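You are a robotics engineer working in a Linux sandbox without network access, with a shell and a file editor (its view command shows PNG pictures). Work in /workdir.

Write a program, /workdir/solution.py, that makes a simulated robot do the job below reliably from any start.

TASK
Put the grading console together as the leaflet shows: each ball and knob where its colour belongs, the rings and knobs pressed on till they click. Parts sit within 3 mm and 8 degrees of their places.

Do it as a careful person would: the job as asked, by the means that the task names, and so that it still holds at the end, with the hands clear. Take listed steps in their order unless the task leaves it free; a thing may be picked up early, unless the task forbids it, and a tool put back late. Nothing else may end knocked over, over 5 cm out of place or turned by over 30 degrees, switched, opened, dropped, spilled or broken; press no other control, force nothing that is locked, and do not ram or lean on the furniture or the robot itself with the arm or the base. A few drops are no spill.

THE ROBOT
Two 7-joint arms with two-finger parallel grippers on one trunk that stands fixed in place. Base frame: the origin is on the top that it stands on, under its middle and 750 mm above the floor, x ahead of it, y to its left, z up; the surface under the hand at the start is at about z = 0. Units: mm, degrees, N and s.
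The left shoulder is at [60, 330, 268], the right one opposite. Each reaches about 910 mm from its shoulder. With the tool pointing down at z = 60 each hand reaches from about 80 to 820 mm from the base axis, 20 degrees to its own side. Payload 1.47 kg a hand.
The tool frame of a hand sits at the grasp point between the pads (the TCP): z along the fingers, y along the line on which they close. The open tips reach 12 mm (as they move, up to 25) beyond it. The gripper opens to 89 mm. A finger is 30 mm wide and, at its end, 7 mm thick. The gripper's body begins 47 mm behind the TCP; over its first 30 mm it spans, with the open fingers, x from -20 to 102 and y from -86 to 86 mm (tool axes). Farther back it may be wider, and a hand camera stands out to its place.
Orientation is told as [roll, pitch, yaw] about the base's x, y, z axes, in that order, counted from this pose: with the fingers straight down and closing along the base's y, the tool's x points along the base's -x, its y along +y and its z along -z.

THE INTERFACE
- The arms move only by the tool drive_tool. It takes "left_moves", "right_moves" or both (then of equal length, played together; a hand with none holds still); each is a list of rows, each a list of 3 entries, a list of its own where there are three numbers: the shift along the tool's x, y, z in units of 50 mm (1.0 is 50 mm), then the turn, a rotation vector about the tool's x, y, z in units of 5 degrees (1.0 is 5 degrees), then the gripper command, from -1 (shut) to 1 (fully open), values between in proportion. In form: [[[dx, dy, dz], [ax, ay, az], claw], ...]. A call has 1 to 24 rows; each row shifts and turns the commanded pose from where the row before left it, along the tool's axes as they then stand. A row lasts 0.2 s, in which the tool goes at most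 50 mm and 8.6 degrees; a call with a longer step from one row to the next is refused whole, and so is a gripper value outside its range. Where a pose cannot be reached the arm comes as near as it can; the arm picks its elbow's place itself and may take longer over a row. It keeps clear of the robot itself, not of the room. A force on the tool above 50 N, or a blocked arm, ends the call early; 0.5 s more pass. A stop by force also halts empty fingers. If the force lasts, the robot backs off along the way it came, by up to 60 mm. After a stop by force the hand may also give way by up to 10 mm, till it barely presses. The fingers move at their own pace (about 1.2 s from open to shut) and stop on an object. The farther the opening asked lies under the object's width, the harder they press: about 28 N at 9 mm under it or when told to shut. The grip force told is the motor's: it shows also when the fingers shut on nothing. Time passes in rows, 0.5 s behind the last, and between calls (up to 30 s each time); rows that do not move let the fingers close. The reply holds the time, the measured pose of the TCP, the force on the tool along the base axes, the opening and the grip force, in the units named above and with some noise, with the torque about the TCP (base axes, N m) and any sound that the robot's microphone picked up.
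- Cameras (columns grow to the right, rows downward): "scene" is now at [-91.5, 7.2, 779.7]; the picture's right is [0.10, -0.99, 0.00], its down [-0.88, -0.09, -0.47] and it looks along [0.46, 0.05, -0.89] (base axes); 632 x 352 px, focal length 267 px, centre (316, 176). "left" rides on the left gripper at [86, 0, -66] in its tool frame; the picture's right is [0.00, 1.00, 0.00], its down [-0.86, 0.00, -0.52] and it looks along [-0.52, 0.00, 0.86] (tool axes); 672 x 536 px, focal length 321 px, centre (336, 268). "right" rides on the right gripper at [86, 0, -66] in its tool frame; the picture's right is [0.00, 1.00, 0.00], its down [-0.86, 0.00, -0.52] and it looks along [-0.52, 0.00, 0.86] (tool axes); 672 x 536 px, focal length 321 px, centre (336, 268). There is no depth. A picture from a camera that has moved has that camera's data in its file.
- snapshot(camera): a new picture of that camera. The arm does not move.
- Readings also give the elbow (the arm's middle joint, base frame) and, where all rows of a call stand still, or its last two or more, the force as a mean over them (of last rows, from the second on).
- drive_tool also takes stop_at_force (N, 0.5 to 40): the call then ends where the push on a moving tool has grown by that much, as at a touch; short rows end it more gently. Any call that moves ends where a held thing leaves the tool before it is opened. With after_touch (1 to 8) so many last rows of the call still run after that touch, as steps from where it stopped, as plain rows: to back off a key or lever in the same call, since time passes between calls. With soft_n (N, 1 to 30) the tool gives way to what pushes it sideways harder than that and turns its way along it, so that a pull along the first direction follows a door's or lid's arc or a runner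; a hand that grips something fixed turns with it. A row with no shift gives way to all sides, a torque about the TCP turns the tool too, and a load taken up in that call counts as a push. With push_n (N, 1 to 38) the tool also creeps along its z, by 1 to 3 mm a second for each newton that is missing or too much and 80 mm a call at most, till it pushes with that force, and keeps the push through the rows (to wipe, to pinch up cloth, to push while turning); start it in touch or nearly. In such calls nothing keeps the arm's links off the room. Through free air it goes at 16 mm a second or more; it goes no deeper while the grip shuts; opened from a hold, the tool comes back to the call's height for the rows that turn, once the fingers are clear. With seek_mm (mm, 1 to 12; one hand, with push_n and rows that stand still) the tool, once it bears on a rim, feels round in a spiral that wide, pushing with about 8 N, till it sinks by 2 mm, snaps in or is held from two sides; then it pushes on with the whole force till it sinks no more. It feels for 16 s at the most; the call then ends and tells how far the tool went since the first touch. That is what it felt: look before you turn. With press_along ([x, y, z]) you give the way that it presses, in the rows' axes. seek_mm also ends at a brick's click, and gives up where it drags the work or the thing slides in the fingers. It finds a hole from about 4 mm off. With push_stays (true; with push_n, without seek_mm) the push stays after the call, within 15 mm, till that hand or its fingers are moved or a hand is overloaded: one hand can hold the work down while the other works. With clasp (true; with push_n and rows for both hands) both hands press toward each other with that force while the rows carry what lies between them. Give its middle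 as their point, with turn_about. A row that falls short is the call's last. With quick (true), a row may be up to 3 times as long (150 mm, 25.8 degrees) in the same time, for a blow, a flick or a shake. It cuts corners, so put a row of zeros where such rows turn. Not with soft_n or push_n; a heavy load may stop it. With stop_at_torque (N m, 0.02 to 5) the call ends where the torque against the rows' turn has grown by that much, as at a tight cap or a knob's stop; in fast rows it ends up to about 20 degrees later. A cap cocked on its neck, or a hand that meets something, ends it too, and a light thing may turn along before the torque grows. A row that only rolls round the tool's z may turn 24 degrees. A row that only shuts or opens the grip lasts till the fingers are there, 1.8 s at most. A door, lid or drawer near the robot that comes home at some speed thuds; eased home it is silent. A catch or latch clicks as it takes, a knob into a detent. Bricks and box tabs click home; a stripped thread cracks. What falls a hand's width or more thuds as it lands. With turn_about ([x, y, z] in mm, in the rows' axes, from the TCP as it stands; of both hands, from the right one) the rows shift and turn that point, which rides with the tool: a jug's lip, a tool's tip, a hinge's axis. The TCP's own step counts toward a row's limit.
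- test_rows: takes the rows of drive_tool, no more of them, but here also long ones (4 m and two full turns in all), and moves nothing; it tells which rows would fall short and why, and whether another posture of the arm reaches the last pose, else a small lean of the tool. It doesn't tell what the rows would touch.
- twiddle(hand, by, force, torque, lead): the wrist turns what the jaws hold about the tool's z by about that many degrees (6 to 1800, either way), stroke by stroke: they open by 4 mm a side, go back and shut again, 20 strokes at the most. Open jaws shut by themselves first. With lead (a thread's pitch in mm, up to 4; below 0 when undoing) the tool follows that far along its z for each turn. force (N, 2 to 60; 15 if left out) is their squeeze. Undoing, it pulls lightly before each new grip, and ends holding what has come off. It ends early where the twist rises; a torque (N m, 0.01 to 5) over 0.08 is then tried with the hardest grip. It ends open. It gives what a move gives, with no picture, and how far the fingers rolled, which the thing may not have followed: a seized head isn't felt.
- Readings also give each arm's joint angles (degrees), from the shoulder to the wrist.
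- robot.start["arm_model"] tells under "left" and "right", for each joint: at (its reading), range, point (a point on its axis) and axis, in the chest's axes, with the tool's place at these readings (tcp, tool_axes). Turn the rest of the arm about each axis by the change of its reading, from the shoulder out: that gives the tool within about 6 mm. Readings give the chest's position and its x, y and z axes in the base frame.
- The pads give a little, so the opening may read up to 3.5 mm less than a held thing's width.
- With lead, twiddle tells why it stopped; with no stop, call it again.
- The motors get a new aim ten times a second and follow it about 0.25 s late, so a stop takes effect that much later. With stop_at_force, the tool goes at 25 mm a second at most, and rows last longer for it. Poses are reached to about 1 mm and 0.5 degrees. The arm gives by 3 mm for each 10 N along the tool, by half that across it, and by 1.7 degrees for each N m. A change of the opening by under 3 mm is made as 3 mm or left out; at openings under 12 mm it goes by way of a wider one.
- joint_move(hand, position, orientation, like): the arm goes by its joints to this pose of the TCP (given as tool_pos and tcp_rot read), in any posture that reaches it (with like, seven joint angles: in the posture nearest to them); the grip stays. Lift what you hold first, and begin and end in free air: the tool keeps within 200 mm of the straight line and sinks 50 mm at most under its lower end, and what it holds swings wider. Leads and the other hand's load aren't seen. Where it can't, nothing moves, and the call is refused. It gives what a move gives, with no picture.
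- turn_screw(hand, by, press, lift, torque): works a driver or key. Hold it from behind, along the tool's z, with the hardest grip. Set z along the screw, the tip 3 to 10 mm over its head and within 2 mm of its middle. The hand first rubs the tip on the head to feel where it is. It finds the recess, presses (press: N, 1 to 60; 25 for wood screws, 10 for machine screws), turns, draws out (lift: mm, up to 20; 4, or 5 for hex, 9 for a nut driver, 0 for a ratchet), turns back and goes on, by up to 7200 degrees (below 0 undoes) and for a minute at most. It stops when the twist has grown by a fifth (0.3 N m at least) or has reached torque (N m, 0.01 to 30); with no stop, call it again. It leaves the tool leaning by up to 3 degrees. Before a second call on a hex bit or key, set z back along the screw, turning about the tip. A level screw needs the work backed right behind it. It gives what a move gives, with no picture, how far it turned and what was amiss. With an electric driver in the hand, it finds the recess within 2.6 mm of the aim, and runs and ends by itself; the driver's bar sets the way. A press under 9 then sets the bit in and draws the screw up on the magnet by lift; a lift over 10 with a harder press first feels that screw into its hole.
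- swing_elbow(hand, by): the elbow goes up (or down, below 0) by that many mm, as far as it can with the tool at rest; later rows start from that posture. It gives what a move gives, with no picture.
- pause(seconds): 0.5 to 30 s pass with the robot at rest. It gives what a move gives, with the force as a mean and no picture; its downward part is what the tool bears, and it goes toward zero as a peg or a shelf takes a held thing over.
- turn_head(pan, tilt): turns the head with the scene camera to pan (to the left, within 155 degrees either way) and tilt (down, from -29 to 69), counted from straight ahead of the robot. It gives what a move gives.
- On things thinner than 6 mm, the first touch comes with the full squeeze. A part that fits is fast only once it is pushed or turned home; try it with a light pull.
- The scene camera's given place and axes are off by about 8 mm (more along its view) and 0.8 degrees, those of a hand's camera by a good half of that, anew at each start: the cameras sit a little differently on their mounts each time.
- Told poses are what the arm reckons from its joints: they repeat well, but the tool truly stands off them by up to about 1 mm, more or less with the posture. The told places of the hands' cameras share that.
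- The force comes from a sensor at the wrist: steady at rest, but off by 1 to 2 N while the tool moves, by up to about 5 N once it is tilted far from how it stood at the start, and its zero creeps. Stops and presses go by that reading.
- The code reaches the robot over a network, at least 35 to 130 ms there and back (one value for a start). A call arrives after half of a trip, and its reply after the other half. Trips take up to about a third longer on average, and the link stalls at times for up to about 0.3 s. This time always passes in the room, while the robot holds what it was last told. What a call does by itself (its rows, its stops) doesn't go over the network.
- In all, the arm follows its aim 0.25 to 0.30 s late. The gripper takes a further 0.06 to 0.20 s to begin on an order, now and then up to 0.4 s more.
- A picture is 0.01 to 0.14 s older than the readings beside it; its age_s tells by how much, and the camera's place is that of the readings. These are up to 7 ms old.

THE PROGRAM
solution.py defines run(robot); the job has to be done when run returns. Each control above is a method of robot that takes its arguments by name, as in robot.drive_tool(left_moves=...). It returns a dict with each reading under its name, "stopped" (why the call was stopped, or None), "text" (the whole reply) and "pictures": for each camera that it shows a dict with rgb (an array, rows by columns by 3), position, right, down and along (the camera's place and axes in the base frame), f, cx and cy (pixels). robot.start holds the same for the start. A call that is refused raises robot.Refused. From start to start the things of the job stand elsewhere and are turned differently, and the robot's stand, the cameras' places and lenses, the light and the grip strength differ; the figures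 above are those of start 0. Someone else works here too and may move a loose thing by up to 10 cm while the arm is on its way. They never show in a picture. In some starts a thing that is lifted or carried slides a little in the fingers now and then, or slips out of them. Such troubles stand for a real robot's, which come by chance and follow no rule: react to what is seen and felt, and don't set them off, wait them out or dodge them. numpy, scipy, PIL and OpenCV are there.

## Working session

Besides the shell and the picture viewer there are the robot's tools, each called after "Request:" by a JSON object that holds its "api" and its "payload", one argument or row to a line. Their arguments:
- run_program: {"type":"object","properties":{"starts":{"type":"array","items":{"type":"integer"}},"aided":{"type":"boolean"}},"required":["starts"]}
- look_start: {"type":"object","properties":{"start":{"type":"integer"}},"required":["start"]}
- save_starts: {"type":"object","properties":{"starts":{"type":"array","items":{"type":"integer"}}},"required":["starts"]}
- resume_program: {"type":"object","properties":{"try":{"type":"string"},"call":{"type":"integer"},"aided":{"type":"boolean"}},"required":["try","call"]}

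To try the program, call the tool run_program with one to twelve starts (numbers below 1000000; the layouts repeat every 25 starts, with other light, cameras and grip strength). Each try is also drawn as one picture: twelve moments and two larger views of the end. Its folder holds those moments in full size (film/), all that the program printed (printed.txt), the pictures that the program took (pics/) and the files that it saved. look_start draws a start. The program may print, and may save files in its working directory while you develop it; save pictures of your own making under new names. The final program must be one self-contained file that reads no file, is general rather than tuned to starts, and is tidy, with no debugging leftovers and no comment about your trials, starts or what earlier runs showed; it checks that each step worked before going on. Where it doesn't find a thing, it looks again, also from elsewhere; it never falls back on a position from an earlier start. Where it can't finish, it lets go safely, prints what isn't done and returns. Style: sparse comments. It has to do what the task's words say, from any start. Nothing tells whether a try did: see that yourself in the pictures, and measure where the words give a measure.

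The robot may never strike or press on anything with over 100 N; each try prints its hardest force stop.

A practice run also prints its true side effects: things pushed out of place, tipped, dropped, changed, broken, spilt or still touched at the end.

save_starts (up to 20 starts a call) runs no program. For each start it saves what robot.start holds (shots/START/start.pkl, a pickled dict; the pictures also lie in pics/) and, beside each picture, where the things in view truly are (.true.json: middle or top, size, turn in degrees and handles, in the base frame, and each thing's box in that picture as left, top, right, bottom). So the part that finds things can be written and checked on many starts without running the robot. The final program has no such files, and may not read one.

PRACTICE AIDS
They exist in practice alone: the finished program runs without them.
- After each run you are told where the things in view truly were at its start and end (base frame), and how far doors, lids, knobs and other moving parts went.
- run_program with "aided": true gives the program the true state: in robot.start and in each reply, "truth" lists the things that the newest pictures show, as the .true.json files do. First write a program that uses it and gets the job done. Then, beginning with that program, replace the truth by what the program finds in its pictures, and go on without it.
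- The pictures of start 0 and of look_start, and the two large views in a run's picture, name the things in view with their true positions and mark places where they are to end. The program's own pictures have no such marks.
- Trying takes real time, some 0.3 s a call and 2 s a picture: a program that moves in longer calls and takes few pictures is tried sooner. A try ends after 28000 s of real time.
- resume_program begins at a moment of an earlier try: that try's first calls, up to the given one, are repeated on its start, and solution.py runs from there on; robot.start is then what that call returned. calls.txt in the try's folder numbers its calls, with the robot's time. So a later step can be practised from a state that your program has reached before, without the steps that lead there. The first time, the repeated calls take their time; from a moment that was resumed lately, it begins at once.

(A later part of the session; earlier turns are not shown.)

```bash
cd /workdir; cat src/a_geometry.py src/c_arm.py
```

```text
"""Puts the grading console together in the leaflet's order: balls, rings, knobs.

Lengths are in mm and angles in degrees. The console's frame lies on the table
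under its middle, with x toward the leaflet and y to the left.
"""
from contextlib import suppress
from dataclasses import dataclass, field, replace
from functools import lru_cache, partial, reduce
from itertools import product

import cv2
import numpy as np
from scipy.optimize import least_squares
from scipy.spatial.transform import Rotation

UP = np.array([0.0, 0.0, 1.0])
TOOL_DOWN = np.diag([-1.0, 1.0, -1.0])
FULL_OPEN = 89.0
CAMERA = np.array([86.0, 0.0, -66.0])
WRIST = 240.0
CARRY_HEIGHT = 92.0

BOARD_TOP, PLATE_TOP, SHAFT_TOP = 11.0, 47.0, 61.0
SOCKETS = [(-30.0, y) for y in (108.0, 0.0, -108.0)]
SHAFTS = [(43.0, y) for y in (128.0, 64.0, 0.0, -64.0, -128.0)]
BALL_RESTS = [(x, 270.0) for x in (-95.0, -10.0, 75.0)]
TABLE = np.array([[-425, -700, -50], [385, 700, 900]])
BOARD = np.array([[-165, -340, -50], [355, 340, BOARD_TOP]])
BODY = np.array([[-85, -170, 0], [85, 170, PLATE_TOP]])
DISPLAY = np.array([[73, -170, 0], [85, 170, 61]])
LEAFLET_FOOT, LEAFLET_BACK, LEAFLET_SIDE, LEAFLET_TOP = 159.5, 353.0, 210.0, 276.0
LEAFLET_UP = np.array([0.4515, 0.0, 0.8923])
MAST_BLOCK = np.array([[-70, -26, 0], [62, 26, 116]])
MAST_POSTS = [(0, 0, 51, 50), (0, 0, 42, 95), (0, 0, 19, 800)]

SURVEY = [(x, y, 20.0) for x, y in ((-170, 270), (30, 270), (-190, 0), (90, 0), (-170, -270), (30, -270))]
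WIDER_SURVEY = [(x, y, 20.0) for x, y in product((-300, -60, 180), (-500, 500))] + [
    (x, y, 20.0) for x, y in product((-340, 260), (-280, 280))]
FROM_ABOVE = [(0.2 * tilt, yaw, tilt) for tilt in (0, 15, 30, 45) for yaw in np.arange(0, 360, 20.0)]
FROM_ASIDE = [(0.2 * abs(tilt - 30), yaw, tilt) for _, yaw, tilt in FROM_ABOVE]

BALL_ORDER = ('blue', 'grey', 'orange')
KNOB_ORDER = ('red', 'green', 'blue', 'yellow', 'white')
BORE_CONTRAST = 0.09
PLATE_TINT = np.array([0.97, 0.99, 1.04])
HUES = {'red': 0, 'orange': 25, 'yellow': 48, 'green': 135, 'blue': 220}


@dataclass(frozen=True)
class Kind:
    name: str
    radius: float
    height: float
    colours: tuple
    seated: float
    chamfer: tuple = (0.0, 0.0)
    bores: tuple = ()


BALL = Kind('ball', 20.0, 40.0, ('grey', 'blue', 'orange'), 45.0)
RING = Kind('ring', 29.0, 11.0, ('silver',), 52.5, (1.05, 1.6), (17.25, 20.5))
KNOB = Kind('knob', 10.9, 19.0, ('white', 'red', 'green', 'blue', 'yellow'), 59.5, (1.2, 1.8))


@dataclass(eq=False)
class Part:
    kind: Kind
    centre: np.ndarray
    axis: np.ndarray = field(default_factory=UP.copy)
    colour: str = ''
    score: float = 0.0
    distance: float = np.inf
    way_known: bool = False

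    @property
    def lying(self):
        return abs(self.axis[2]) < 0.5

    @property
    def upright(self):
        return self.axis[2] >= 0.5

    @property
    def half_height(self):
        if self.kind is BALL:
            return BALL.radius
        return abs(self.axis[2]) * self.kind.height / 2 + norm(self.axis[:2]) * self.kind.radius

    @property
    def across(self):
        """The width between the fingers, for a part in the tool's frame."""
        return self.kind.height if abs(self.axis[1]) > 0.7 else 2 * self.kind.radius

    @property
    def spread(self):
        return np.hypot(self.kind.radius, self.kind.height / 2) if self.lying else self.kind.radius

    def flipped(self):
        return replace(self, axis=-self.axis)

    def overlaps(self, other):
        if {self.kind, other.kind} == {BALL, RING} and min(self.centre[2], other.centre[2]) > PLATE_TOP - 6:
            return False
        return norm((self.centre - other.centre)[:2]) < 0.75 * (self.kind.radius + other.kind.radius)


@dataclass(eq=False)
class Seat:
    kind: Kind
    colour: str
    spot: tuple
    filled: bool = False
    clicked: bool = False
    done: bool = False

    def __str__(self):
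        return f'{self.colour} {self.kind.name} at y = {self.spot[1]:.0f} on the console'

    def takes(self, part):
        return part.kind is self.kind and part.colour == self.colour

    def part(self, frame):
        """The part as it rests on this seat before it is pressed home."""
        return Part(self.kind, frame.to_base([*self.spot, self.kind.seated + 1.3 * (self.kind is not BALL)]),
                    colour=self.colour)


class Setback(Exception):
    """A step did not work out and has to be tried afresh."""


class Refusal(Setback):
    """The arm could not make a move."""


class Missing(Setback):
    """A part was searched for in vain."""


class Slip(Setback):
    def __init__(self, part):
        super().__init__('it slipped out of the fingers')
        self.part = part


def norm(v):
    return np.sqrt(np.einsum('...i,...i', v, v))


def cross(a, b):
    a, b, ahead, behind = np.asarray(a), np.asarray(b), [1, 2, 0], [2, 0, 1]
    return a.take(ahead, -1) * b.take(behind, -1) - a.take(behind, -1) * b.take(ahead, -1)


def unit(v):
    return v / np.maximum(norm(v), 1e-9)[..., None]


def wrap(angle):
    return (angle + 180) % 360 - 180


def turn(rotvec):
    return cv2.Rodrigues(np.radians(rotvec))[0]


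def turn_between(a, b):
    """The rotation vector, in a's axes, that takes the axes a to the axes b."""
    return Rotation.from_matrix(a.T @ b).as_rotvec(degrees=True)


def tipping(a, b):
    """The shortest rotation that takes the direction a to b."""
    normal = cross(a, b)
    return turn(unit(normal) * np.degrees(np.arctan2(norm(normal), a @ b)))


def heading(v):
    return np.degrees(np.arctan2(v[..., 1], v[..., 0]))


def level(angle):
    a = np.radians(angle)
    return np.stack([np.cos(a), np.sin(a), np.zeros_like(a)], -1)


def tool_axes(yaw, lean=0.0, roll=0.0):
    """The tool pointing down; a positive lean lifts the side with the camera."""
    return turn([0, 0, yaw]) @ turn([0, lean, 0]) @ turn([roll, 0, 0]) @ TOOL_DOWN


@dataclass(eq=False)
class Frame:
    origin: np.ndarray
    axes: np.ndarray

    @classmethod
    def flat(cls, x, y, yaw):
        return cls(np.array([x, y, 0.0]), turn(yaw * UP))

    @classmethod
    def stack(cls, frames):
        return cls(np.array([f.origin for f in frames]), np.array([f.axes for f in frames]))

    @property
    def yaw(self):
        return heading(cross(self.axes[..., 1], UP))

    def shifted(self, by):
        return Frame(self.origin + by, self.axes)

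    def to_base(self, points):
        return np.asarray(points, float) @ self.axes.T + self.origin

    def to_local(self, points):
        return (points - self.origin) @ self.axes

    def part_to_base(self, part):
        return replace(part, centre=self.to_base(part.centre), axis=self.axes @ part.axis)

    def part_to_local(self, part):
        return replace(part, centre=self.to_local(part.centre), axis=part.axis @ self.axes)


def tip_reach(width):
    """How far the finger tips stand beyond the TCP at this opening."""
    return np.sqrt(55.0 ** 2 - ((width - 19.3) / 2) ** 2) - 29.75


def gripper_boxes(width):
    """The fingers and the palm as (low corner, high corner) in the tool's frame."""
    half, tip = width / 2, tip_reach(width)
    knuckle = np.array([half + 12, tip - 48])
    elbow = np.array([50 + 0.34 * width, -41 - 0.32 * width])
    finger = [((-15, half, tip - 44), (15, half + 7, tip)),
              ((-9, half + 7, tip - 44), (9, half + 14, tip - 8)),
              ((-14, half, tip - 68), (14, half + 18, tip - 42))]
    for y, z in np.linspace(knuckle, elbow, 5)[1:]:
        finger.append(((-8, y - 7, z - 20), (8, y + 7, z + 7)))
    mirrored = [((a[0], -b[1], a[2]), (b[0], -a[1], b[2])) for a, b in finger]
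    return np.array(finger + mirrored + [((-22, -54, -68), (22, 54, -47))], float)


@lru_cache(maxsize=None)
def gripper_points(width):
    """Points on the whole hand with its camera, in the tool's frame."""
    rear = [((-30, -54, -125), (30, 54, -68)), ((-40, -50, -180), (40, 50, -125)),
            ((-55, -20, -128), (-30, 20, -78)), ((74, -20, -104), (112, 20, -60))]
    points = []
    for low, high in np.concatenate([gripper_boxes(width), rear]):
        step = 7.5 if high[2] > -10 else 25.0
        counts = np.ceil((high - low) / step).astype(int) + 1
        grid = np.array(list(product(*map(np.linspace, low, high, counts))))
        points.append(grid[(np.isclose(grid, low) | np.isclose(grid, high)).sum(1) >= 2])
    return np.concatenate(points)


def circle(axis, count):
    """Radial directions round an axis, and their tangents."""
    a = unit(cross(axis, [1.0, 0, 0] if abs(axis[0]) < 0.8 else [0, 1.0, 0]))
    b = cross(axis, a)
    angle = np.linspace(0, 2 * np.pi, count, endpoint=False)[:, None]
    return np.cos(angle) * a + np.sin(angle) * b, np.cos(angle) * b - np.sin(angle) * a


def hull_points(part):
    rim = part.kind.radius * circle(part.axis, 12)[0]
    return np.concatenate([part.centre + side * part.kind.height / 2 * part.axis + rim for side in (-1, 1)])


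def box_gap(points, box):
    d = np.maximum(box[0] - points, points - box[1])
    return norm(np.maximum(d, 0)) + np.minimum(reduce(np.maximum, np.moveaxis(d, -1, 0)), 0)


def post_gap(points, posts):
    """Distance to the nearest of some upright cylinders (x, y, radius, top)."""
    gaps = []
    for x, y, radius, top in posts:
        side, over = norm(points[..., :2] - (x, y)) - radius, points[..., 2] - top
        gaps.append(np.where(over > 0, np.sqrt(np.maximum(side, 0) ** 2 + over ** 2), np.maximum(side, over)))
    return reduce(np.minimum, gaps, np.inf)


class Bench:
    """What stands on the table: the kit, the robot's own feet and the parts."""

    def __init__(self, shoulders):
        self.frame = None
        self.parts = []
        self.seats = ([Seat(BALL, c, s) for c, s in zip(BALL_ORDER, SOCKETS)] + [Seat(RING, 'silver', s) for s in SOCKETS]
                      + [Seat(KNOB, c, s) for c, s in zip(KNOB_ORDER, SHAFTS)])
        self.posts = MAST_POSTS + [(x, y, r, z) for x, y, _ in shoulders for r, z in ((66, 14), (48, 330))]

    def table_margin(self, points):
        return -box_gap(self.frame.to_local(points) * [1, 1, 0] + 400 * UP, TABLE)

    def fitted(self):
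        return [seat.part(self.frame) for seat in self.seats if seat.filled]

    def floor(self, points):
        local = self.frame.to_local(points)[..., :2]
        height = np.zeros(local.shape[:-1])
        for box in (BOARD, BODY):
            height[((local >= box[0, :2]) & (local <= box[1, :2])).all(-1)] = box[1, 2]
        return height

    def relief(self, points):
        """The height of whatever a ring could rest on."""
        height, local = self.floor(points), self.frame.to_local(points)
        for rest in BALL_RESTS:
            height[abs(norm(local[:, :2] - rest) - 15.5) < 3] = BOARD_TOP + 4
        for shaft in SHAFTS:
            height[norm(local[:, :2] - shaft) < 4] = SHAFT_TOP
        height[box_gap(local * [1, 1, 0] + UP, DISPLAY) < 0] = DISPLAY[1, 2]
        for part in self.fitted():
            if part.kind is BALL:
                inside = BALL.radius ** 2 - norm(points[:, :2] - part.centre[:2]) ** 2
                height = np.where(inside > 0, part.centre[2] + np.sqrt(abs(inside)), height)
        return height

    def floor_gap(self, points):
        local, wider = self.frame.to_local(points), np.array([[-1, -1, 0], [1, 1, 0]])
        return np.minimum.reduce([points[..., 2], box_gap(local, BOARD + wider), box_gap(local, BODY + wider),
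                                  post_gap(local, [(x, y, 19, BOARD_TOP + 4) for x, y in BALL_RESTS])])

    def wall_gap(self, points):
        """Distance to the fixed things that stand up from the table and the board."""
        gap = np.minimum(post_gap(points, self.posts), box_gap(points, MAST_BLOCK))
        if self.frame is None:
            return gap
        local = self.frame.to_local(points)
        x, y, z = np.moveaxis(local, -1, 0)
        face = (LEAFLET_FOOT - x) * LEAFLET_UP[2] + (z - BOARD_TOP) * LEAFLET_UP[0]
        leaflet = np.maximum.reduce([face, x - LEAFLET_BACK, abs(y) - LEAFLET_SIDE, z - LEAFLET_TOP])
        return np.minimum.reduce([gap, leaflet, box_gap(local, DISPLAY), box_gap(local, BODY - [0 * UP, 7 * UP])])

    def air_gap(self, points):
        """Distance to the walls and to the layer in which parts may lie."""
        gap = np.minimum(self.wall_gap(points), points[..., 2] - 55)
        if self.frame is None:
            return gap
        return np.minimum(gap, box_gap(self.frame.to_local(points), BODY + [0 * UP, 25 * UP]))

    def gap(self, points, skip=None):
        """Distance to all that the hand must not touch, apart from the floors and what is at skip."""
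        posts = [(*self.frame.to_base([*s, 0])[:2], 3.5, SHAFT_TOP) for s in SHAFTS]
        posts += [(*p.centre[:2], p.spread, p.centre[2] + p.half_height) for p in self.parts + self.fitted()]
        low, high = points.min(0) - 90, points.max(0) + 90
        posts = [p for p in posts if low[0] < p[0] < high[0] and low[1] < p[1] < high[1]
                 and (skip is None or np.hypot(p[0] - skip[0], p[1] - skip[1]) > 5)]
        return np.minimum(self.wall_gap(points), post_gap(points, posts))

    def hides(self, points, eye):
        steps = np.array([4, 8, 12, 18, 26, 36, 50, 70, 95, 125, 165, 220, 290])
        rays = eye - points
        along = points[:, None] + unit(rays)[:, None] * np.minimum(steps, norm(rays)[:, None] - 30)[..., None]
        return (np.minimum(self.wall_gap(along), box_gap(self.frame.to_local(along), BOARD)) < 0).any(1)

    def resting_ring(self, xy):
        """The ring at this spot, tilted so that its middle lies lowest."""
        under = np.concatenate([r * level(np.arange(0, 360, 7.5)) for r in (19, 22.5, 26, 29)])
        height = self.relief(np.array([*xy, 0]) + under)
        slopes = np.concatenate([np.tan(np.radians(t)) * level(np.arange(0, 360, 10)) for t in range(0, 27)])
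        middle = (height - slopes @ under.T).max(1)
        best = np.argmin(middle + 0.5 * norm(slopes))
        axis = unit(UP - slopes[best])
        return Part(RING, np.array([*xy, middle[best] + RING.height / 2 / axis[2]]), axis)
class Arm:
    """One arm with its gripper and camera."""

    def __init__(self, robot, name):
        self.robot, self.name = robot, name
        model, chest = robot.start['arm_model'][name], np.array(robot.start['chest position'])
        self.model_angles, self.limits = np.array(model['at']), np.array(model['range'])
        self.pivots, self.spins = np.array(model['point']) + chest, unit(np.array(model['axis']))
        self.model_tool = Frame(np.array(model['tcp']) + chest, np.array(model['tool_axes']).T)
        self.shoulder = self.pivots[0]
        self.mount, self.white, self.console = np.zeros(6), np.ones(3), None
        self.asked_width, self.held, self.clicked = FULL_OPEN, None, False
        self.read(robot.start)

    def read(self, reply):
        position, (roll, lean, yaw), self.joints, self.force, self.width = (
            np.array(reply[f'{self.name}_{key}'], float)
            for key in ('tool_pos', 'tcp_rot', 'joint angles', 'ft_force', 'grip_width'))
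        self.pose = Frame(position, tool_axes(yaw, lean, roll))
        sounds = str(reply.get('heard', ''))
        if 'snap' in sounds or 'pop' in sounds:
            self.clicked = sounds.rfind('snap') > sounds.rfind('pop')

    def call(self, control, **arguments):
        try:
            reply = getattr(self.robot, control)(**arguments)
        except self.robot.Refused as refusal:
            raise Refusal(f'{control} was refused: {refusal}') from None
        self.read(reply)
        if self.held and (self.width < self.asked_width + 6 or 'left the tool' in str(reply['stopped'])):
            part, self.held = self.pose.part_to_base(self.held), None
            raise Slip(part)
        return bool(reply['stopped'])

    def forward(self, joints):
        """For rows of joint angles: the tool's poses, and a point on each joint's axis with its direction."""
        angles = np.radians(joints - self.model_angles)[..., None, None]
        skew = cross(np.eye(3), self.spins[:, None])
        steps = np.eye(3) + np.sin(angles) * skew + (1 - np.cos(angles)) * (skew @ skew)
        axes, point, pivots, spins = np.tile(np.eye(3), (len(joints), 1, 1)), self.pivots[0], [], []
        for i, link in enumerate(np.diff(self.pivots, axis=0, append=[self.model_tool.origin])):
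            pivots.append(np.broadcast_to(point, (len(joints), 3)))
            spins.append(axes @ self.spins[i])
            axes = axes @ steps[:, i]
            point = point + axes @ link
        return Frame(point, axes @ self.model_tool.axes), np.stack(pivots, 1), np.stack(spins, 1)

    def inverse(self, poses, swivels):
        """Elbow-up joint angles for poses with the third joint at these angles, and whether each is in reach."""
        joints = np.tile([0, 0, 0, 125, 0, 55, 0.0], (len(swivels), 1))
        joints[:, 0] = heading(poses.origin - WRIST * poses.axes[..., 2] - self.shoulder) * self.spins[0, 2]
        joints[:, 2] = swivels
        tool, _, spins = self.forward(joints)
        have, want = tool.axes[..., 1], poses.axes[..., 1]
        joints[:, 6] = np.degrees(np.arctan2((cross(have, want) * spins[:, 6]).sum(1), (have * want).sum(1)))
        for _ in range(16):
            tool, pivots, spins = self.forward(joints)
            error = np.c_[poses.origin - tool.origin, 100 * cross(tool.axes.mT, poses.axes.mT).sum(1)]
            if norm(error).max() < 0.3:
                break
            slopes = np.concatenate([cross(spins, tool.origin[:, None] - pivots), 200 * spins], 2)
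            slopes[:, 2] = 0
            step = np.degrees(np.linalg.solve(slopes @ slopes.mT + 25 * np.eye(7), slopes @ error[..., None])[..., 0])
            joints += step * 25 / np.maximum(abs(step).max(1, keepdims=True), 25)
        joints[:, 6] = wrap(joints[:, 6])
        inside = ((joints > self.limits[:, 0] + 4) & (joints < self.limits[:, 1] - 4)).all(1)
        return joints, inside & (norm(error) < 0.3) & (joints[:, 3] > 25) & (joints[:, 5] > 12)

    def link_gap(self, joints, bench):
        tool, pivots, _ = self.forward(joints)
        hand = tool.origin - 170 * tool.axes[..., 2]
        spine = np.r_[np.linspace(pivots[:, 3], pivots[:, 4], 9), np.linspace(pivots[:, 5], hand, 4)]
        return np.minimum(bench.wall_gap(spine), spine[..., 2] - BOARD_TOP).min(0) - 48

    def may_reach(self, poses):
        """A quick test of many poses by where the wrist would be."""
        wrist = poses.origin - WRIST * poses.axes[..., 2]
        return (abs(norm(wrist - self.shoulder) - 485) < 310) & (norm((wrist - self.shoulder * [1, -1, 1])[:, :2]) > 205)

    def clear_of_robot(self, pose):
        """Whether the hand keeps the distance that the robot asks for from both arms' bases."""
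        hand = pose.to_base(gripper_points(70))[:, :2]
        return norm(hand - self.shoulder[:2]).min() > 74 and norm(hand - self.shoulder[:2] * [1, -1]).min() > 150

    def posture(self, bench, *poses):
        """Joint angles for the first pose, from which the others are in reach too, or None."""
        swivels = (0, 30, -30, 55, -55)
        joints, fine = self.inverse(Frame.stack(poses * len(swivels)), np.repeat(swivels, len(poses)))
        for rows, ok in zip(joints.reshape(-1, len(poses), 7), fine.reshape(-1, len(poses)).all(1)):
            if ok and np.ptp(rows, axis=0).max() < 70 and self.link_gap(rows, bench).min() > 8:
                return rows[0]
        return None

    def twist(self, pose):
        """How far the wrist is wound at this pose, from the middle of its range."""
        return wrap(pose.yaw - heading(pose.origin - self.shoulder) - 180)

    def body(self):
        """Points on the hand and on what it holds, in the tool's frame."""
        points = gripper_points(round(float(self.width)))
        return np.r_[points, hull_points(self.held)] if self.held else points

    def drive(self, rows, **options):
        claw = 2 * self.asked_width / FULL_OPEN - 1
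        rows = [[(shift / 50).tolist(), (about / 5).tolist(), claw] for shift, about in rows]
        return any(self.call('drive_tool', **{f'{self.name}_moves': rows[i:i + 24]}, **options)
                   for i in range(0, len(rows), 24))

    def line(self, goal, step=30.0, **options):
        """Moves the tool straight to the goal; tells whether it was stopped."""
        shift, about = goal.origin - self.pose.origin, turn_between(self.pose.axes, goal.axes)
        count = int(max(1, np.ceil(norm(shift) / step), np.ceil(norm(about) / 6)))
        return self.drive([(shift @ self.pose.axes @ turn(about * i / count) / count, about / count)
                           for i in range(count)], **options)

    def feel(self, goal, force, step=2.5):
        return self.line(goal, step, stop_at_force=force)

    def rise(self, height):
        """Lifts the hand straight up till its lowest point is this high."""
        missing = height - self.pose.to_base(self.body())[:, 2].min()
        if missing > 2 and self.line(self.pose.shifted(missing * UP), 20.0):
            raise Setback('the hand was stopped on its way up')

    def grip(self, width):
        if width != self.asked_width:
            self.asked_width = float(width)
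            self.drive([(np.zeros(3), np.zeros(3))])

    def swing_gap(self, start, end, bench):
        """The clearance at steps along a move by the joints."""
        joints = np.linspace(start, end, 3 + int(max(abs(end - start)[:6].max() / 4, abs(end - start)[6] / 15)))
        tool = self.forward(joints)[0]
        hand = bench.air_gap(self.body() @ tool.axes.mT + tool.origin[:, None]).min(1)
        return np.minimum(hand, self.link_gap(joints, bench))

    def route(self, goal, joints, bench):
        """Stops (pose, joints) on a clear way to the goal, as low as may be."""
        def tucked(pose, lift, radius):
            out = pose.origin - self.shoulder
            inward = (np.clip(norm(out[:2]), *radius) - norm(out[:2])) * level(heading(out))
            return pose.shifted(lift * UP + inward)

        for radius, lift in product(((0, 900), (300, 420), (250, 280)), (0, 25, 60, 120, 200)):
            vias = [tucked(pose, lift, radius) for pose in (self.pose, goal)]
            for chosen in ([vias[1]], [vias[0]], vias) if lift or radius[0] else ([],):
                stops = [(pose, self.posture(bench, pose)) for pose in chosen] + [(goal, joints)]
                if any(q is None for _, q in stops):
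                    continue
                path = [self.joints] + [q for _, q in stops]
                gaps = np.concatenate([self.swing_gap(a, b, bench) for a, b in zip(path, path[1:])])
                if gaps.min() >= min(10, gaps[0] - 1, gaps[-1] - 1):
                    return stops
        raise Refusal('there is no clear way for the arm')

    def travel(self, goal, joints, bench):
        if norm(goal.origin - self.pose.origin) < 40 and abs(joints - self.joints).max() < 15:
            stopped = self.line(goal)
        else:
            self.rise(CARRY_HEIGHT)
            stopped = any(self.swing(pose, q) for pose, q in self.route(goal, joints, bench))
        if stopped or norm(goal.origin - self.pose.origin) > 8:
            raise Refusal('the arm did not get where it was sent')

    def swing(self, pose, joints):
        angles = Rotation.from_matrix(pose.axes @ TOOL_DOWN).as_euler('xyz', degrees=True)
        return self.call('joint_move', hand=self.name, position=pose.origin.tolist(),
                         orientation=angles.tolist(), like=joints.tolist())

    def park(self, bench):
        outward = 48.0 * np.sign(self.shoulder[1])
        spot = self.shoulder + 290 * level(outward) + 40 * UP
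        if norm(self.pose.origin - spot) > 10:
            pose = Frame(spot, tool_axes(outward + 180 + np.clip(self.twist(self.pose), -140, 140)))
            self.travel(pose, self.inverse(Frame.stack([pose]), [0])[0][0], bench)

    def look(self):
        view = View(self.robot.snapshot(camera=self.name)['pictures'][self.name], self.mount, self.white)
        view.mask_gripper(self.pose, self.width, 1 if self.mount.any() else 18)
        return view
```

```bash
cd /workdir; cat src/d_plan.py
```

```text
@dataclass
class Plan:
    cost: float
    arm: Arm
    pose: Frame
    width: float = 0.0
    held: Part = None
    hover: Frame = None
    joints: np.ndarray = None

    def at_hand(self):
        """Whether the arm already hovers about where this plan begins."""
        pose = self.arm.pose
        return norm(self.hover.origin - pose.origin) < 25 and norm(turn_between(pose.axes, self.hover.axes)) < 12


def pose_for(held, part, yaw, lean=0.0):
    """The tool's pose that makes the held part coincide with the given one."""
    axes = tool_axes(yaw, lean)
    axes = tipping(axes @ held.axis, part.axis) @ axes
    return Frame(part.centre - axes @ held.centre, axes)


def grips(part):
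    """Ways to hold a part, as (cost, the part in the tool's frame, the tool's yaws, its lean)."""
    tip, any_yaw = tip_reach(2 * part.kind.radius), np.arange(0, 360, 15.0)
    depths = {BALL: ((6, 0), (2.5, 4)), RING: ((3.5, 0), (2, 3), (0.5, 10)), KNOB: ((5.5, 0), (1.5, 2), (-3, 7))}[part.kind]
    leans = (0, -15, 15, -30, 30, -42, 42)
    if part.lying:
        depths, leans = ((8.5, 0), (5, 3)), (0, -10, -20, -30, -42, 15, 30, 45, 60)
    for (depth, cost), lean, x in product(depths, leans, (0, -4, 4, -8, 8, -11, 11, -13, 13)):
        sine, cosine = np.sin(np.radians(lean)), np.cos(np.radians(lean))
        inside = (depth - (15 * np.sign(lean) + x) * sine) / cosine
        if inside < min(1.0, depth):
            continue
        held = replace(part, centre=np.array([x, 0, tip - inside]), axis=np.array([sine, 0, -cosine]))
        cost += 0.04 * x * x + 0.2 * abs(lean) * (not part.lying) + max(0, depth - inside)
        if part.upright:
            yield cost, held, any_yaw, lean
        elif part.lying:
            for side in (-1, 1):
                for axis, yaw in (([cosine, 0, sine], heading(-side * part.axis)),
                                  ([0, 1.0, 0], heading(side * part.axis) - 90)):
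                    held = replace(held, axis=side * np.array(axis))
                    yield cost + min(set_down_leans(held), default=[99])[0], held, [yaw], lean
        else:
            held = replace(held, axis=-held.axis)
            yield cost + min(set_down_leans(held), default=[99])[0], held, any_yaw, lean


def set_down_leans(held):
    """(cost, lean, the tool's height) for setting a held part down so that it stands, or else lies."""
    slant = np.degrees(np.arctan2(held.axis[0], -held.axis[2]))
    body = gripper_points(round(held.across))
    leans = (np.r_[np.clip(slant, -30, 62), np.arange(-20, 63, 10.25)] if held.kind is KNOB
             else np.clip([slant, wrap(slant + 180)], -36, 67))
    for lean in leans:
        tool = Frame(np.zeros(3), tool_axes(0, lean))
        part = tool.part_to_base(held)
        off, height = np.degrees(np.arccos(np.clip(part.axis[2], -1, 1))), part.half_height - part.centre[2]
        drop = max(0, (2 + 7 * (body[:, 2] < -10) - tool.to_base(body)[:, 2]).max() - height)
        cost = 2.5 * drop + 0.02 * abs(lean)
        if off < (31 if held.kind is KNOB else 75):
            yield cost + 0.2 * off, lean, height + drop
        elif held.kind is KNOB and abs(off - 90) < 31:
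            yield cost + 30 + 0.2 * abs(off - 90), lean, height + drop
        elif held.kind is RING and off > 150:
            yield cost + 70, lean, height + drop


class Planner:
    """Picks hands and poses; costs weigh tight room, awkward grips and long ways."""

    def __init__(self, arms, bench):
        self.arms, self.bench = arms, bench
        self.active = arms[0]
        self.failed = []

    @staticmethod
    def strain(arm, points):
        across = -np.sign(arm.shoulder[1]) * points[..., 1]
        return 0.03 * np.maximum(0, norm((points - arm.shoulder)[..., :2]) - 580) + 0.02 * np.maximum(0, across - 80)

    def effort(self, arm, poses):
        def likeness(pose):
            return norm((poses.origin - pose.origin)[:, :2]), (poses.axes * pose.axes).sum((1, 2))

        away, aligned = likeness(arm.pose)
        cost = 0.008 * abs(arm.twist(poses) - arm.twist(arm.pose)) + 3 * ((away > 20) | (aligned < 2.97))
        for away, aligned in (likeness(pose) for other, pose in self.failed if other is arm):
            cost += (away < 50) * (6 + 20 * (aligned > 2.75))
        return np.where(arm.may_reach(poses), cost + self.strain(arm, poses.origin) + 3 * (arm is not self.active), np.inf)

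    def crowding(self, pose, widths, skip):
        body = np.concatenate([gripper_points(round(w)) for w in widths])
        points, bulky = pose.to_base(body), 5 * (body[:, 2] < -10)
        floor = (self.bench.floor_gap(points) - bulky).min()
        gap = (self.bench.gap(points, skip) - bulky).min() if floor > 0.3 else -np.inf
        return 8 * max(0, 1.9 - floor) + 0.25 * max(0, 9 - gap) ** 2 if gap > -1 else np.inf

    def cheapest(self, plans, surcharge, descend=True):
        """The best plan that its arm can carry out, or None."""
        best, lowest, costs = None, 150.0, np.array([plan.cost for plan in plans], float)
        for arm in {plan.arm for plan in plans}:
            mine = [i for i, plan in enumerate(plans) if plan.arm is arm]
            costs[mine] += self.effort(arm, Frame.stack([plans[i].pose for i in mine]))
        for i in np.argsort(costs):
            if costs[i] >= lowest - 0.3:
                break
            plan = plans[i]
            if not plan.arm.clear_of_robot(plan.pose):
                continue
            plan.hover = plan.pose
            if descend:
                body = np.r_[gripper_points(round(plan.width)), hull_points(plan.held)]
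                plan.hover = plan.pose.shifted(max(35, CARRY_HEIGHT - plan.pose.to_base(body)[:, 2].min()) * UP)
            plan.cost = costs[i] + surcharge(plan)
            if plan.cost < lowest:
                plan.joints = plan.arm.posture(self.bench, plan.hover, *[plan.pose] * descend)
                if plan.joints is not None:
                    plan.cost += 0.06 * abs(plan.joints[2])
                    if plan.cost < lowest:
                        best, lowest = plan, plan.cost
        return best

    def view(self, target, distance, sights, arms=None):
        """A look at the target along one of the sights, each (cost, yaw, angle from the vertical)."""
        plans = []
        for arm, (cost, yaw, tilt), (extra, lean) in product(arms or self.arms, sights, ((0, 18), (2, 0), (2, 34))):
            eye = target + distance * (np.cos(np.radians(tilt)) * UP - np.sin(np.radians(tilt)) * level(yaw))
            axes = tool_axes(yaw, lean - tilt)
            plans.append(Plan(cost + extra, arm, Frame(eye - axes @ CAMERA, axes)))

        def surcharge(plan):
            body = plan.pose.to_base(plan.arm.body())
            blocked = self.bench.air_gap(body).min() < 15 or self.bench.table_margin(body).min() < 0
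            return np.inf if blocked or self.bench.hides(target[None], plan.pose.to_base(CAMERA))[0] else 0

        return self.cheapest(plans, surcharge, descend=False)

    def grasp(self, part, seat):
        ways = [(cost, held, pose_for(held, part, yaw, lean)) for cost, held, yaws, lean in grips(part) for yaw in yaws]
        plans = []
        for arm in self.arms:
            seating = self.seating(arm, next(grips(seat.part(self.bench.frame)))[1], seat)
            onward = part.upright * (self.strain(arm, seating.pose.origin) if seating else 30)
            plans += [Plan(cost + extra + onward, arm, pose, held.across + spare, held)
                      for (cost, held, pose), (spare, extra) in product(ways, ((16, 0), (9, 3)))]

        def surcharge(plan):
            cost = self.crowding(plan.pose, (plan.width, plan.held.across), part.centre)
            if np.isfinite(cost):
                cost += 12 * self.bench.hides(hull_points(part) + 2 * UP, plan.hover.to_base(CAMERA)).mean()
            return cost

        return self.cheapest(plans, surcharge)

    def seating(self, arm, held, seat):
        if held.axis[2] > -0.78:
            return None
        part, size = seat.part(self.bench.frame), 2 * seat.kind.radius
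        plans = []
        for yaw in np.arange(-180, 180, 15.0):
            pose = pose_for(held, part, self.bench.frame.yaw + yaw)
            drop = max(0, PLATE_TOP + 2 - pose.to_base(gripper_points(round(size)))[:, 2].min())
            if drop < (16 if seat.kind is BALL else 3):
                plans.append(Plan(0.025 * abs(yaw), arm, pose.shifted(drop * UP), size + 11, held))
        return self.cheapest(plans, lambda plan: self.crowding(plan.pose, (size, plan.width), part.centre))

    def pressing(self, seat):
        part = seat.part(self.bench.frame)
        width = {BALL: 51, RING: 44, KNOB: 0}[seat.kind]
        held = Part(seat.kind, (tip_reach(width) + part.half_height) * UP, -UP)
        plans = [Plan(0.01 * abs(yaw), arm, pose_for(held, part, self.bench.frame.yaw + yaw), width, held)
                 for arm in self.arms for yaw in np.arange(-180, 180, 15.0)]
        return self.cheapest(plans, lambda plan: self.crowding(plan.pose, (width,), part.centre))

    def free_spots(self, held, seat):
        """Flat, roomy spots for a part on its way to the seat, as (cost, spot)."""
        bench, here = self.bench, self.active.pose.origin
        spots = bench.frame.to_base(list(product(range(-245, 130, 20), range(-400, 401, 20), [0])))
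        spots[:, 2] = bench.floor(spots)
        round_about = spots[:, None] + (held.kind.radius + 20) * level(np.arange(0, 360, 30))
        flat = (bench.floor_gap(round_about + 5 * UP).min(1) > 4.9) & (bench.floor(round_about) == spots[:, 2:]).all(1)
        room = bench.gap(spots + 10 * UP) - held.kind.radius
        goal = seat.part(bench.frame).centre
        taker = min(self.arms, key=lambda arm: norm(goal - arm.shoulder) - 130 * (arm is self.active))
        cost = 0.15 * np.maximum(0, 65 - room) + 0.01 * norm((spots - here)[:, :2]) + 0.005 * norm(spots - goal)
        for arm in (self.active, taker):
            cost += 0.1 * np.maximum(0, abs(norm((spots - arm.shoulder)[:, :2]) - 450) - 150)
        chosen = []
        for i in np.argsort(cost):
            if flat[i] and room[i] > 30 and spots[i, 2] < PLATE_TOP and all(norm(spots[i] - s) > 35 for _, s in chosen):
                chosen.append((cost[i], spots[i]))
        return chosen[:14]

    def set_down(self, held, seat):
        size, plans = held.across, []
        for (cost, spot), (extra, lean, height), yaw in product(
                self.free_spots(held, seat), sorted(set_down_leans(held))[:4], np.arange(0, 360, 22.5)):
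            axes = tool_axes(yaw, lean)
            origin = spot - axes @ held.centre * [1, 1, 0] + height * UP
            plans.append(Plan(cost + extra, self.active, Frame(origin, axes), size + 14, held))

        def surcharge(plan):
            cost, part = self.crowding(plan.pose, (size, plan.width), None), plan.pose.part_to_base(held)
            if part.lying and np.isfinite(cost):
                regrip = Frame(part.centre + 18 * UP, tool_axes(heading(-part.axis)))
                if plan.arm.posture(self.bench, regrip) is None:
                    return np.inf
                cost += self.crowding(regrip, (plan.width,), None)
            return cost

        return self.cheapest(plans, surcharge)
```

```bash
cd /workdir; cat src/e_job.py
```

```text
class Job:
    def __init__(self, robot):
        self.robot = robot
        self.arms = [Arm(robot, 'left'), Arm(robot, 'right')]
        self.bench = Bench([arm.shoulder for arm in self.arms])
        self.planner = Planner(self.arms, self.bench)
        self.last_seen, self.misses, self.empty_grasps = None, 0, []

    @property
    def arm(self):
        return self.planner.active

    def go(self, plan):
        if plan is None:
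            raise Setback('no hand can get there')
        if plan.arm is not self.arm:
            self.arm.park(self.bench)
            self.planner.active = plan.arm
            self.bench.frame = plan.arm.console or self.bench.frame
        try:
            plan.arm.travel(plan.hover, plan.joints, self.bench)
        except Refusal:
            self.planner.failed.append((plan.arm, plan.pose))
            raise

    def look_at(self, target, distance, sights=FROM_ABOVE, arms=None):
        """A picture of the target, or None if no camera gets to see it."""
        for _ in range(3):
            plan = self.planner.view(target, distance, sights, arms)
            if plan is None:
                return None
            try:
                self.go(plan)
                return self.arm.look()
            except Refusal:
                continue

    def find_console(self):
        for arm in self.arms:
            arm.park(self.bench)
        for pan, tilt in ((0, 60), (35, 55), (-35, 55), (0, 42)):
            self.robot.turn_head(pan=pan, tilt=tilt)
            for guess in console_guesses(View(self.robot.snapshot(camera='scene')['pictures']['scene'])):
                self.bench.frame = guess
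                view = self.look_at(guess.to_base([*SOCKETS[1], PLATE_TOP]), 300)
                frame, score = fit_console(view, self.bench, 40) if view else (None, 0)
                if score > 0.4:
                    self.bench.frame = Frame.flat(*frame.origin[:2], frame.yaw)
                    return view
        raise Setback('the console was not found')

    def calibrate_hand(self, arm, views):
        """Finds how the hand's camera sits on its mount, from looks at the console from several sides."""
        yaws = [arm.pose.yaw for _ in views]
        sightings = [(view, fit_console(view, self.bench, 12)[0]) for view in views]
        for distance in (300, 170, 190, 220, 260)[len(views):]:
            sights = [(cost + 40 * sum(abs(wrap(yaw - used)) < 85 for used in yaws), yaw, tilt)
                      for cost, yaw, tilt in FROM_ABOVE]
            view = self.look_at(self.bench.frame.to_base([*SOCKETS[1], PLATE_TOP]), distance, sights, [arm])
            frame, score = fit_console(view, self.bench, 14) if view else (None, 0)
            if score > 0.4:
                yaws.append(arm.pose.yaw)
                sightings.append((view, frame))
            if len(sightings) == 3:
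                break
        if len(sightings) < 2:
            raise Setback(f'the {arm.name} camera did not get a clear look at the console')
        arm.mount, arm.console = calibrate(sightings, self.bench)
        self.bench.frame = arm.console
        arm.white = light_cast([view for view, _ in sightings], self.bench.frame)

    def follow_console(self):
        """Looks whether the console has been shifted, and takes its new place."""
        view = self.look_at(self.bench.frame.to_base([*SOCKETS[1], PLATE_TOP]), 260)
        (frame, score), old = fit_console(view, self.bench, 25) if view else (None, 0), self.bench.frame
        if score > 0.5 and max(norm((frame.origin - old.origin)[:2]), 2 * abs(wrap(frame.yaw - old.yaw))) > 2:
            for arm in self.arms:
                arm.console = Frame.flat(*frame.to_base(old.to_local(arm.console.origin))[:2],
                                         arm.console.yaw + frame.yaw - old.yaw)
            self.bench.frame = self.arm.console

    def get_ready(self):
        view = self.find_console()
        first = self.arm
        for arm in sorted(self.arms, key=lambda arm: arm is not first):
            self.calibrate_hand(arm, [view] if arm is first else [])
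            for spot in self.bench.frame.to_base(SURVEY):
                if arm is min(self.arms, key=lambda other: norm(spot - other.shoulder)):
                    self.scan(self.look_at(spot, 290, arms=[arm]))

    def scan(self, view):
        """Brings the list of loose parts up to date with a picture; gives those that it shows."""
        if view is None:
            return []
        found = [part for part in find_parts(view, self.bench)
                 if part.score > 0.6 or all(norm(part.centre - spot) > 8 for spot in self.empty_grasps)]
        kept = []
        for old in self.bench.parts:
            new = next((p for p in found if p.overlaps(old)), None)
            if new and new.distance > max(old.distance + 30, 260) and new.score < old.score + 0.15:
                found.remove(new)
                kept.append(old)
            elif old.way_known and (again := fit_resting(view, old, 4.0, self.bench)).score > (
                    new.score - 0.1 if new else 0.45):
                found = [p for p in found if p is not new] + [again]
            elif new is None:
                rim = hull_points(old)
                plain = view.sees(rim).all() and not self.bench.hides(rim + 2 * UP, view.eye).any()
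                if not (plain and norm(old.centre - view.eye) < max(old.distance - 40, 260)):
                    kept.append(old)
        self.bench.parts = kept + found
        return found

    def see_again(self, part, view):
        """The part as this picture shows it, taken for the nearest one of its kind and colour."""
        alike = [p for p in self.scan(view) if (p.kind, p.colour) == (part.kind, part.colour)]
        if not alike:
            self.bench.parts = [p for p in self.bench.parts if p is not part]
            raise Setback('it is not where it was')
        seen = min(alike, key=lambda p: norm(p.centre - part.centre))
        if seen.kind is KNOB and seen.upright and bore_contrast(view, seen) > BORE_CONTRAST:
            seen.axis = -UP
        return seen

    def find(self, seat):
        """The loose parts for this seat; looks round, from where it was last seen, till there is one."""
        spots = list(self.bench.frame.to_base(SURVEY + WIDER_SURVEY))
        if self.last_seen is not None:
            spots.sort(key=lambda spot: norm(spot - self.last_seen))
            spots.insert(0, self.last_seen * [1, 1, 0] + 20 * UP)
        looks = [(spot, 290, FROM_ABOVE) for spot in spots] + [(spot, 230, FROM_ASIDE) for spot in spots[:10]]
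        while not any(map(seat.takes, self.bench.parts)):
            if not looks:
                raise Missing('it is nowhere to be seen')
            self.scan(self.look_at(*looks.pop(0)))
        return [part for part in self.bench.parts if seat.takes(part)]

    def tell_ends(self, knob):
        """Looks at both ends of a lying knob, and gives it with its axis pointing away from the hole."""
        contrasts = {}
        for side in (1, -1):
            sights = [(0.1 * abs(off) + 0.1 * abs(tilt - 48), heading(-side * knob.axis) + off, tilt)
                      for off in (0, -20, 20, -35, 35, -50, 50) for tilt in (48, 38, 28)]
            view = self.look_at(knob.centre + side * KNOB.height / 2 * knob.axis, 205, sights)
            if view:
                seen = max((fit_resting(view, k, 4.0, self.bench) for k in (knob, knob.flipped())), key=lambda p: p.score)
                if seen.score > 0.45:
                    contrasts[side] = bore_contrast(view, seen)
                else:
                    self.planner.failed.append((self.arm, self.arm.pose))
        if not contrasts:
            return self.see_again(knob, self.look_at(knob.centre, 200))
        knob.axis = knob.axis * (1 if contrasts.get(-1, BORE_CONTRAST) > contrasts.get(1, BORE_CONTRAST) else -1)
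        knob.way_known = True
        return knob

    def choose(self, seat):
        def cost(part):
            plan = self.planner.grasp(part, seat)
            return (plan.cost if plan else 200) - 150 * min(part.score, 0.62)

        parts = self.find(seat)
        return min(parts, key=cost) if len(parts) > 1 else parts[0]

    def line_up(self, seat):
        """Hovers over a part for this seat, and gives it with the plan to grasp it."""
        part, fresh = self.choose(seat), False
        for _ in range(7):
            self.last_seen = part.centre
            if part.lying and not part.way_known:
                part, fresh = (self.tell_ends(part) if part.distance < 260
                               else self.see_again(part, self.look_at(part.centre, 200))), False
                continue
            plan = self.planner.grasp(part, seat)
            if plan is None:
                self.see_again(part, self.look_at(part.centre, 200))
                self.planner.failed.append((self.arm, self.arm.pose))
                raise Setback('there is no room to grasp it')
            if fresh and plan.at_hand():
                return part, plan
            self.go(plan)
            self.arm.grip(plan.width)
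            part, fresh = self.see_again(part, self.arm.look()), True
        raise Setback('the hand could not be lined up with it')

    def fetch(self, seat):
        part, plan = self.line_up(seat)
        arm, size = self.arm, plan.held.across
        arm.grip(plan.width)
        arm.line(plan.pose.shifted(30 * UP * (part.centre[2] < 40) + 15 * UP))
        arm.feel(plan.pose, 6, step=4)
        if norm(arm.pose.origin - plan.pose.origin) > 3.5:
            self.planner.failed.append((arm, plan.pose))
            raise Setback('the hand met something on its way down')
        arm.grip(size - 12)
        if not size - 4.5 < arm.width < size + 2:
            arm.grip(plan.width)
            self.empty_grasps.append(part.centre)
            raise Setback('the fingers did not close on it')
        self.bench.parts.remove(part)
        held = arm.pose.part_to_local(part)
        squared = [0, 1, 0] if abs(held.axis[1]) > 0.7 else [1, 0, 1]
        arm.held = replace(held, centre=held.centre * [1, 0, 1], axis=unit(held.axis * squared))
        if part.kind is BALL:
            arm.held.axis = -UP
        self.misses = 0
        arm.rise(CARRY_HEIGHT)

    def check_grip(self):
        arm = self.arm
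        view = arm.look()
        arm.held = fit_held(view, arm.pose, arm.held)
        view.mask(arm.pose.to_base(hull_points(arm.held)), 4)
        return view

    def deliver(self, seat):
        """Carries the held part to its seat, or to a free spot if it has to be gripped anew."""
        view = None
        for _ in range(4):
            plan = self.misses < 2 and self.planner.seating(self.arm, self.arm.held, seat)
            if not plan:
                break
            if view and plan.at_hand():
                return self.insert(seat, plan, view)
            self.go(plan)
            view = self.check_grip()
        self.set_down(seat)

    def set_down(self, seat):
        arm, plan = self.arm, self.planner.set_down(self.arm.held, seat)
        self.go(plan)
        self.scan(self.check_grip())
        planned, actual = (plan.pose.to_base(hull_points(held)) for held in (plan.held, arm.held))
        goal = plan.pose.shifted((planned[:, 2].min() - actual[:, 2].min()) * UP)
        if self.bench.gap(np.r_[actual, plan.pose.to_base(gripper_points(round(plan.width)))]).min() > 2:
            arm.line(goal.shifted(25 * UP))
            arm.feel(goal.shifted(-1.0 * UP), 4, step=2)
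        if arm.pose.origin[2] > max(goal.origin[2], plan.pose.origin[2]) + 5:
            self.planner.failed.append((arm, plan.pose))
            raise Setback('the spot to set it down was not free')
        self.release(plan.width)

    def release(self, width):
        arm = self.arm
        part, arm.held = arm.pose.part_to_base(arm.held), None
        arm.grip(width)
        self.last_seen = part.centre
        arm.rise(CARRY_HEIGHT)

    def insert(self, seat, plan, view):
        arm = self.arm
        frame, score = fit_console(view, self.bench, 4)
        goal = plan.pose
        if score > 0.35:
            goal = goal.shifted(seat.part(frame).centre - seat.part(self.bench.frame).centre)
        arm.clicked = False
        above = goal.shifted((15 if seat.kind is KNOB else 12) * UP)
        arm.line(above)
        if norm((arm.pose.origin - above.origin)[:2]) > 0.35:
            arm.line(above)
        arm.feel(goal.shifted(-(0 if seat.kind is BALL else 2) * UP), 7, step=1.2)
        if seat.kind is KNOB and arm.pose.origin[2] > goal.origin[2] + 4.5:
            arm.drive([(np.zeros(3), np.zeros(3))] * 6, push_n=8, seek_mm=4, press_along=(-UP @ arm.pose.axes).tolist())
        if arm.pose.origin[2] > goal.origin[2] + (10 if seat.kind is BALL else 4.5):
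            self.misses += 1
            raise Setback('it did not slide onto its seat')
        seat.filled = True
        self.release(plan.width)
        seat.clicked = arm.clicked

    def secure(self, seat):
        """Checks that the part sits on its seat, and presses it home if it has to click."""
        plan = self.planner.pressing(seat)
        self.go(plan)
        arm, expected = self.arm, seat.part(self.bench.frame)
        view = arm.look()
        part = fit_seated(view, expected)
        if not is_seated(view, part, expected):
            seat.filled = seat.clicked = False
            self.last_seen = expected.centre
            self.scan(view)
            self.follow_console()
            raise Setback('it is not on its seat')
        if seat.kind is not BALL:
            touch = plan.pose.shifted((part.centre - plan.pose.to_base(plan.held.centre)) * [1, 1, 0])
            arm.grip(plan.width)
            arm.clicked = seat.clicked
            for force in (24, 32, 40):
                arm.line(touch.shifted(4 * UP))
                arm.feel(touch.shifted(-19 * UP), force, step=1.0)
                if arm.clicked:
                    break
            arm.rise(CARRY_HEIGHT)
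            seat.clicked = arm.clicked
            if not seat.clicked:
                self.planner.failed.append((arm, plan.pose))
                raise Setback('it did not click')
        seat.done = True

    def complete(self, seat):
        self.last_seen, setbacks = None, 0
        for _ in range(24):
            try:
                if self.arm.held:
                    self.deliver(seat)
                elif seat.filled:
                    self.secure(seat)
                else:
                    self.fetch(seat)
            except Setback as setback:
                print(f'{seat}: {setback}')
                setbacks += 1
                if isinstance(setback, Slip):
                    self.last_seen = setback.part.centre
                    self.arm.call('pause', seconds=1.5)
                if isinstance(setback, Missing) or setbacks > 8:
                    break
                with suppress(Setback):
                    self.arm.rise(CARRY_HEIGHT)
            if seat.done:
                break
        self.let_go(seat)

    def let_go(self, seat):
        """Leaves the hand empty and lifted."""
        arm = self.arm
        with suppress(Setback):
            if arm.held:
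                self.set_down(seat)
        with suppress(Setback):
            if arm.held:
                arm.feel(arm.pose.shifted(-arm.pose.origin[2] * UP), 4)
                self.release(arm.held.across + 12)
            arm.rise(CARRY_HEIGHT)

    def inspect(self):
        """Looks over the console and reopens the seats whose part is not seen in place."""
        view = self.look_at(self.bench.frame.to_base([0, 0, PLATE_TOP]), 240)
        for seat in self.bench.seats:
            expected = seat.part(self.bench.frame)
            if seat.done and not (view and is_seated(view, fit_seated(view, expected), expected)):
                seat.done = False

    def assemble(self):
        self.get_ready()
        for round_ in range(3):
            for seat in self.bench.seats:
                beneath = [s for s in self.bench.seats if s.spot == seat.spot and s.kind is BALL and s is not seat]
                if not seat.done and all(s.done for s in beneath):
                    self.complete(seat)
            if round_ == 0:
                self.inspect()
            if all(seat.done for seat in self.bench.seats):
                break


def run(robot):
    job = Job(robot)
    try:
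        job.assemble()
    except Setback as setback:
        print(f'Stopped: {setback}')
    with suppress(Setback):
        job.arm.park(job.bench)
    left = [str(seat) for seat in job.bench.seats if not seat.done]
    print('Not done: ' + '; '.join(left) if left else 'The console is put together.')
```

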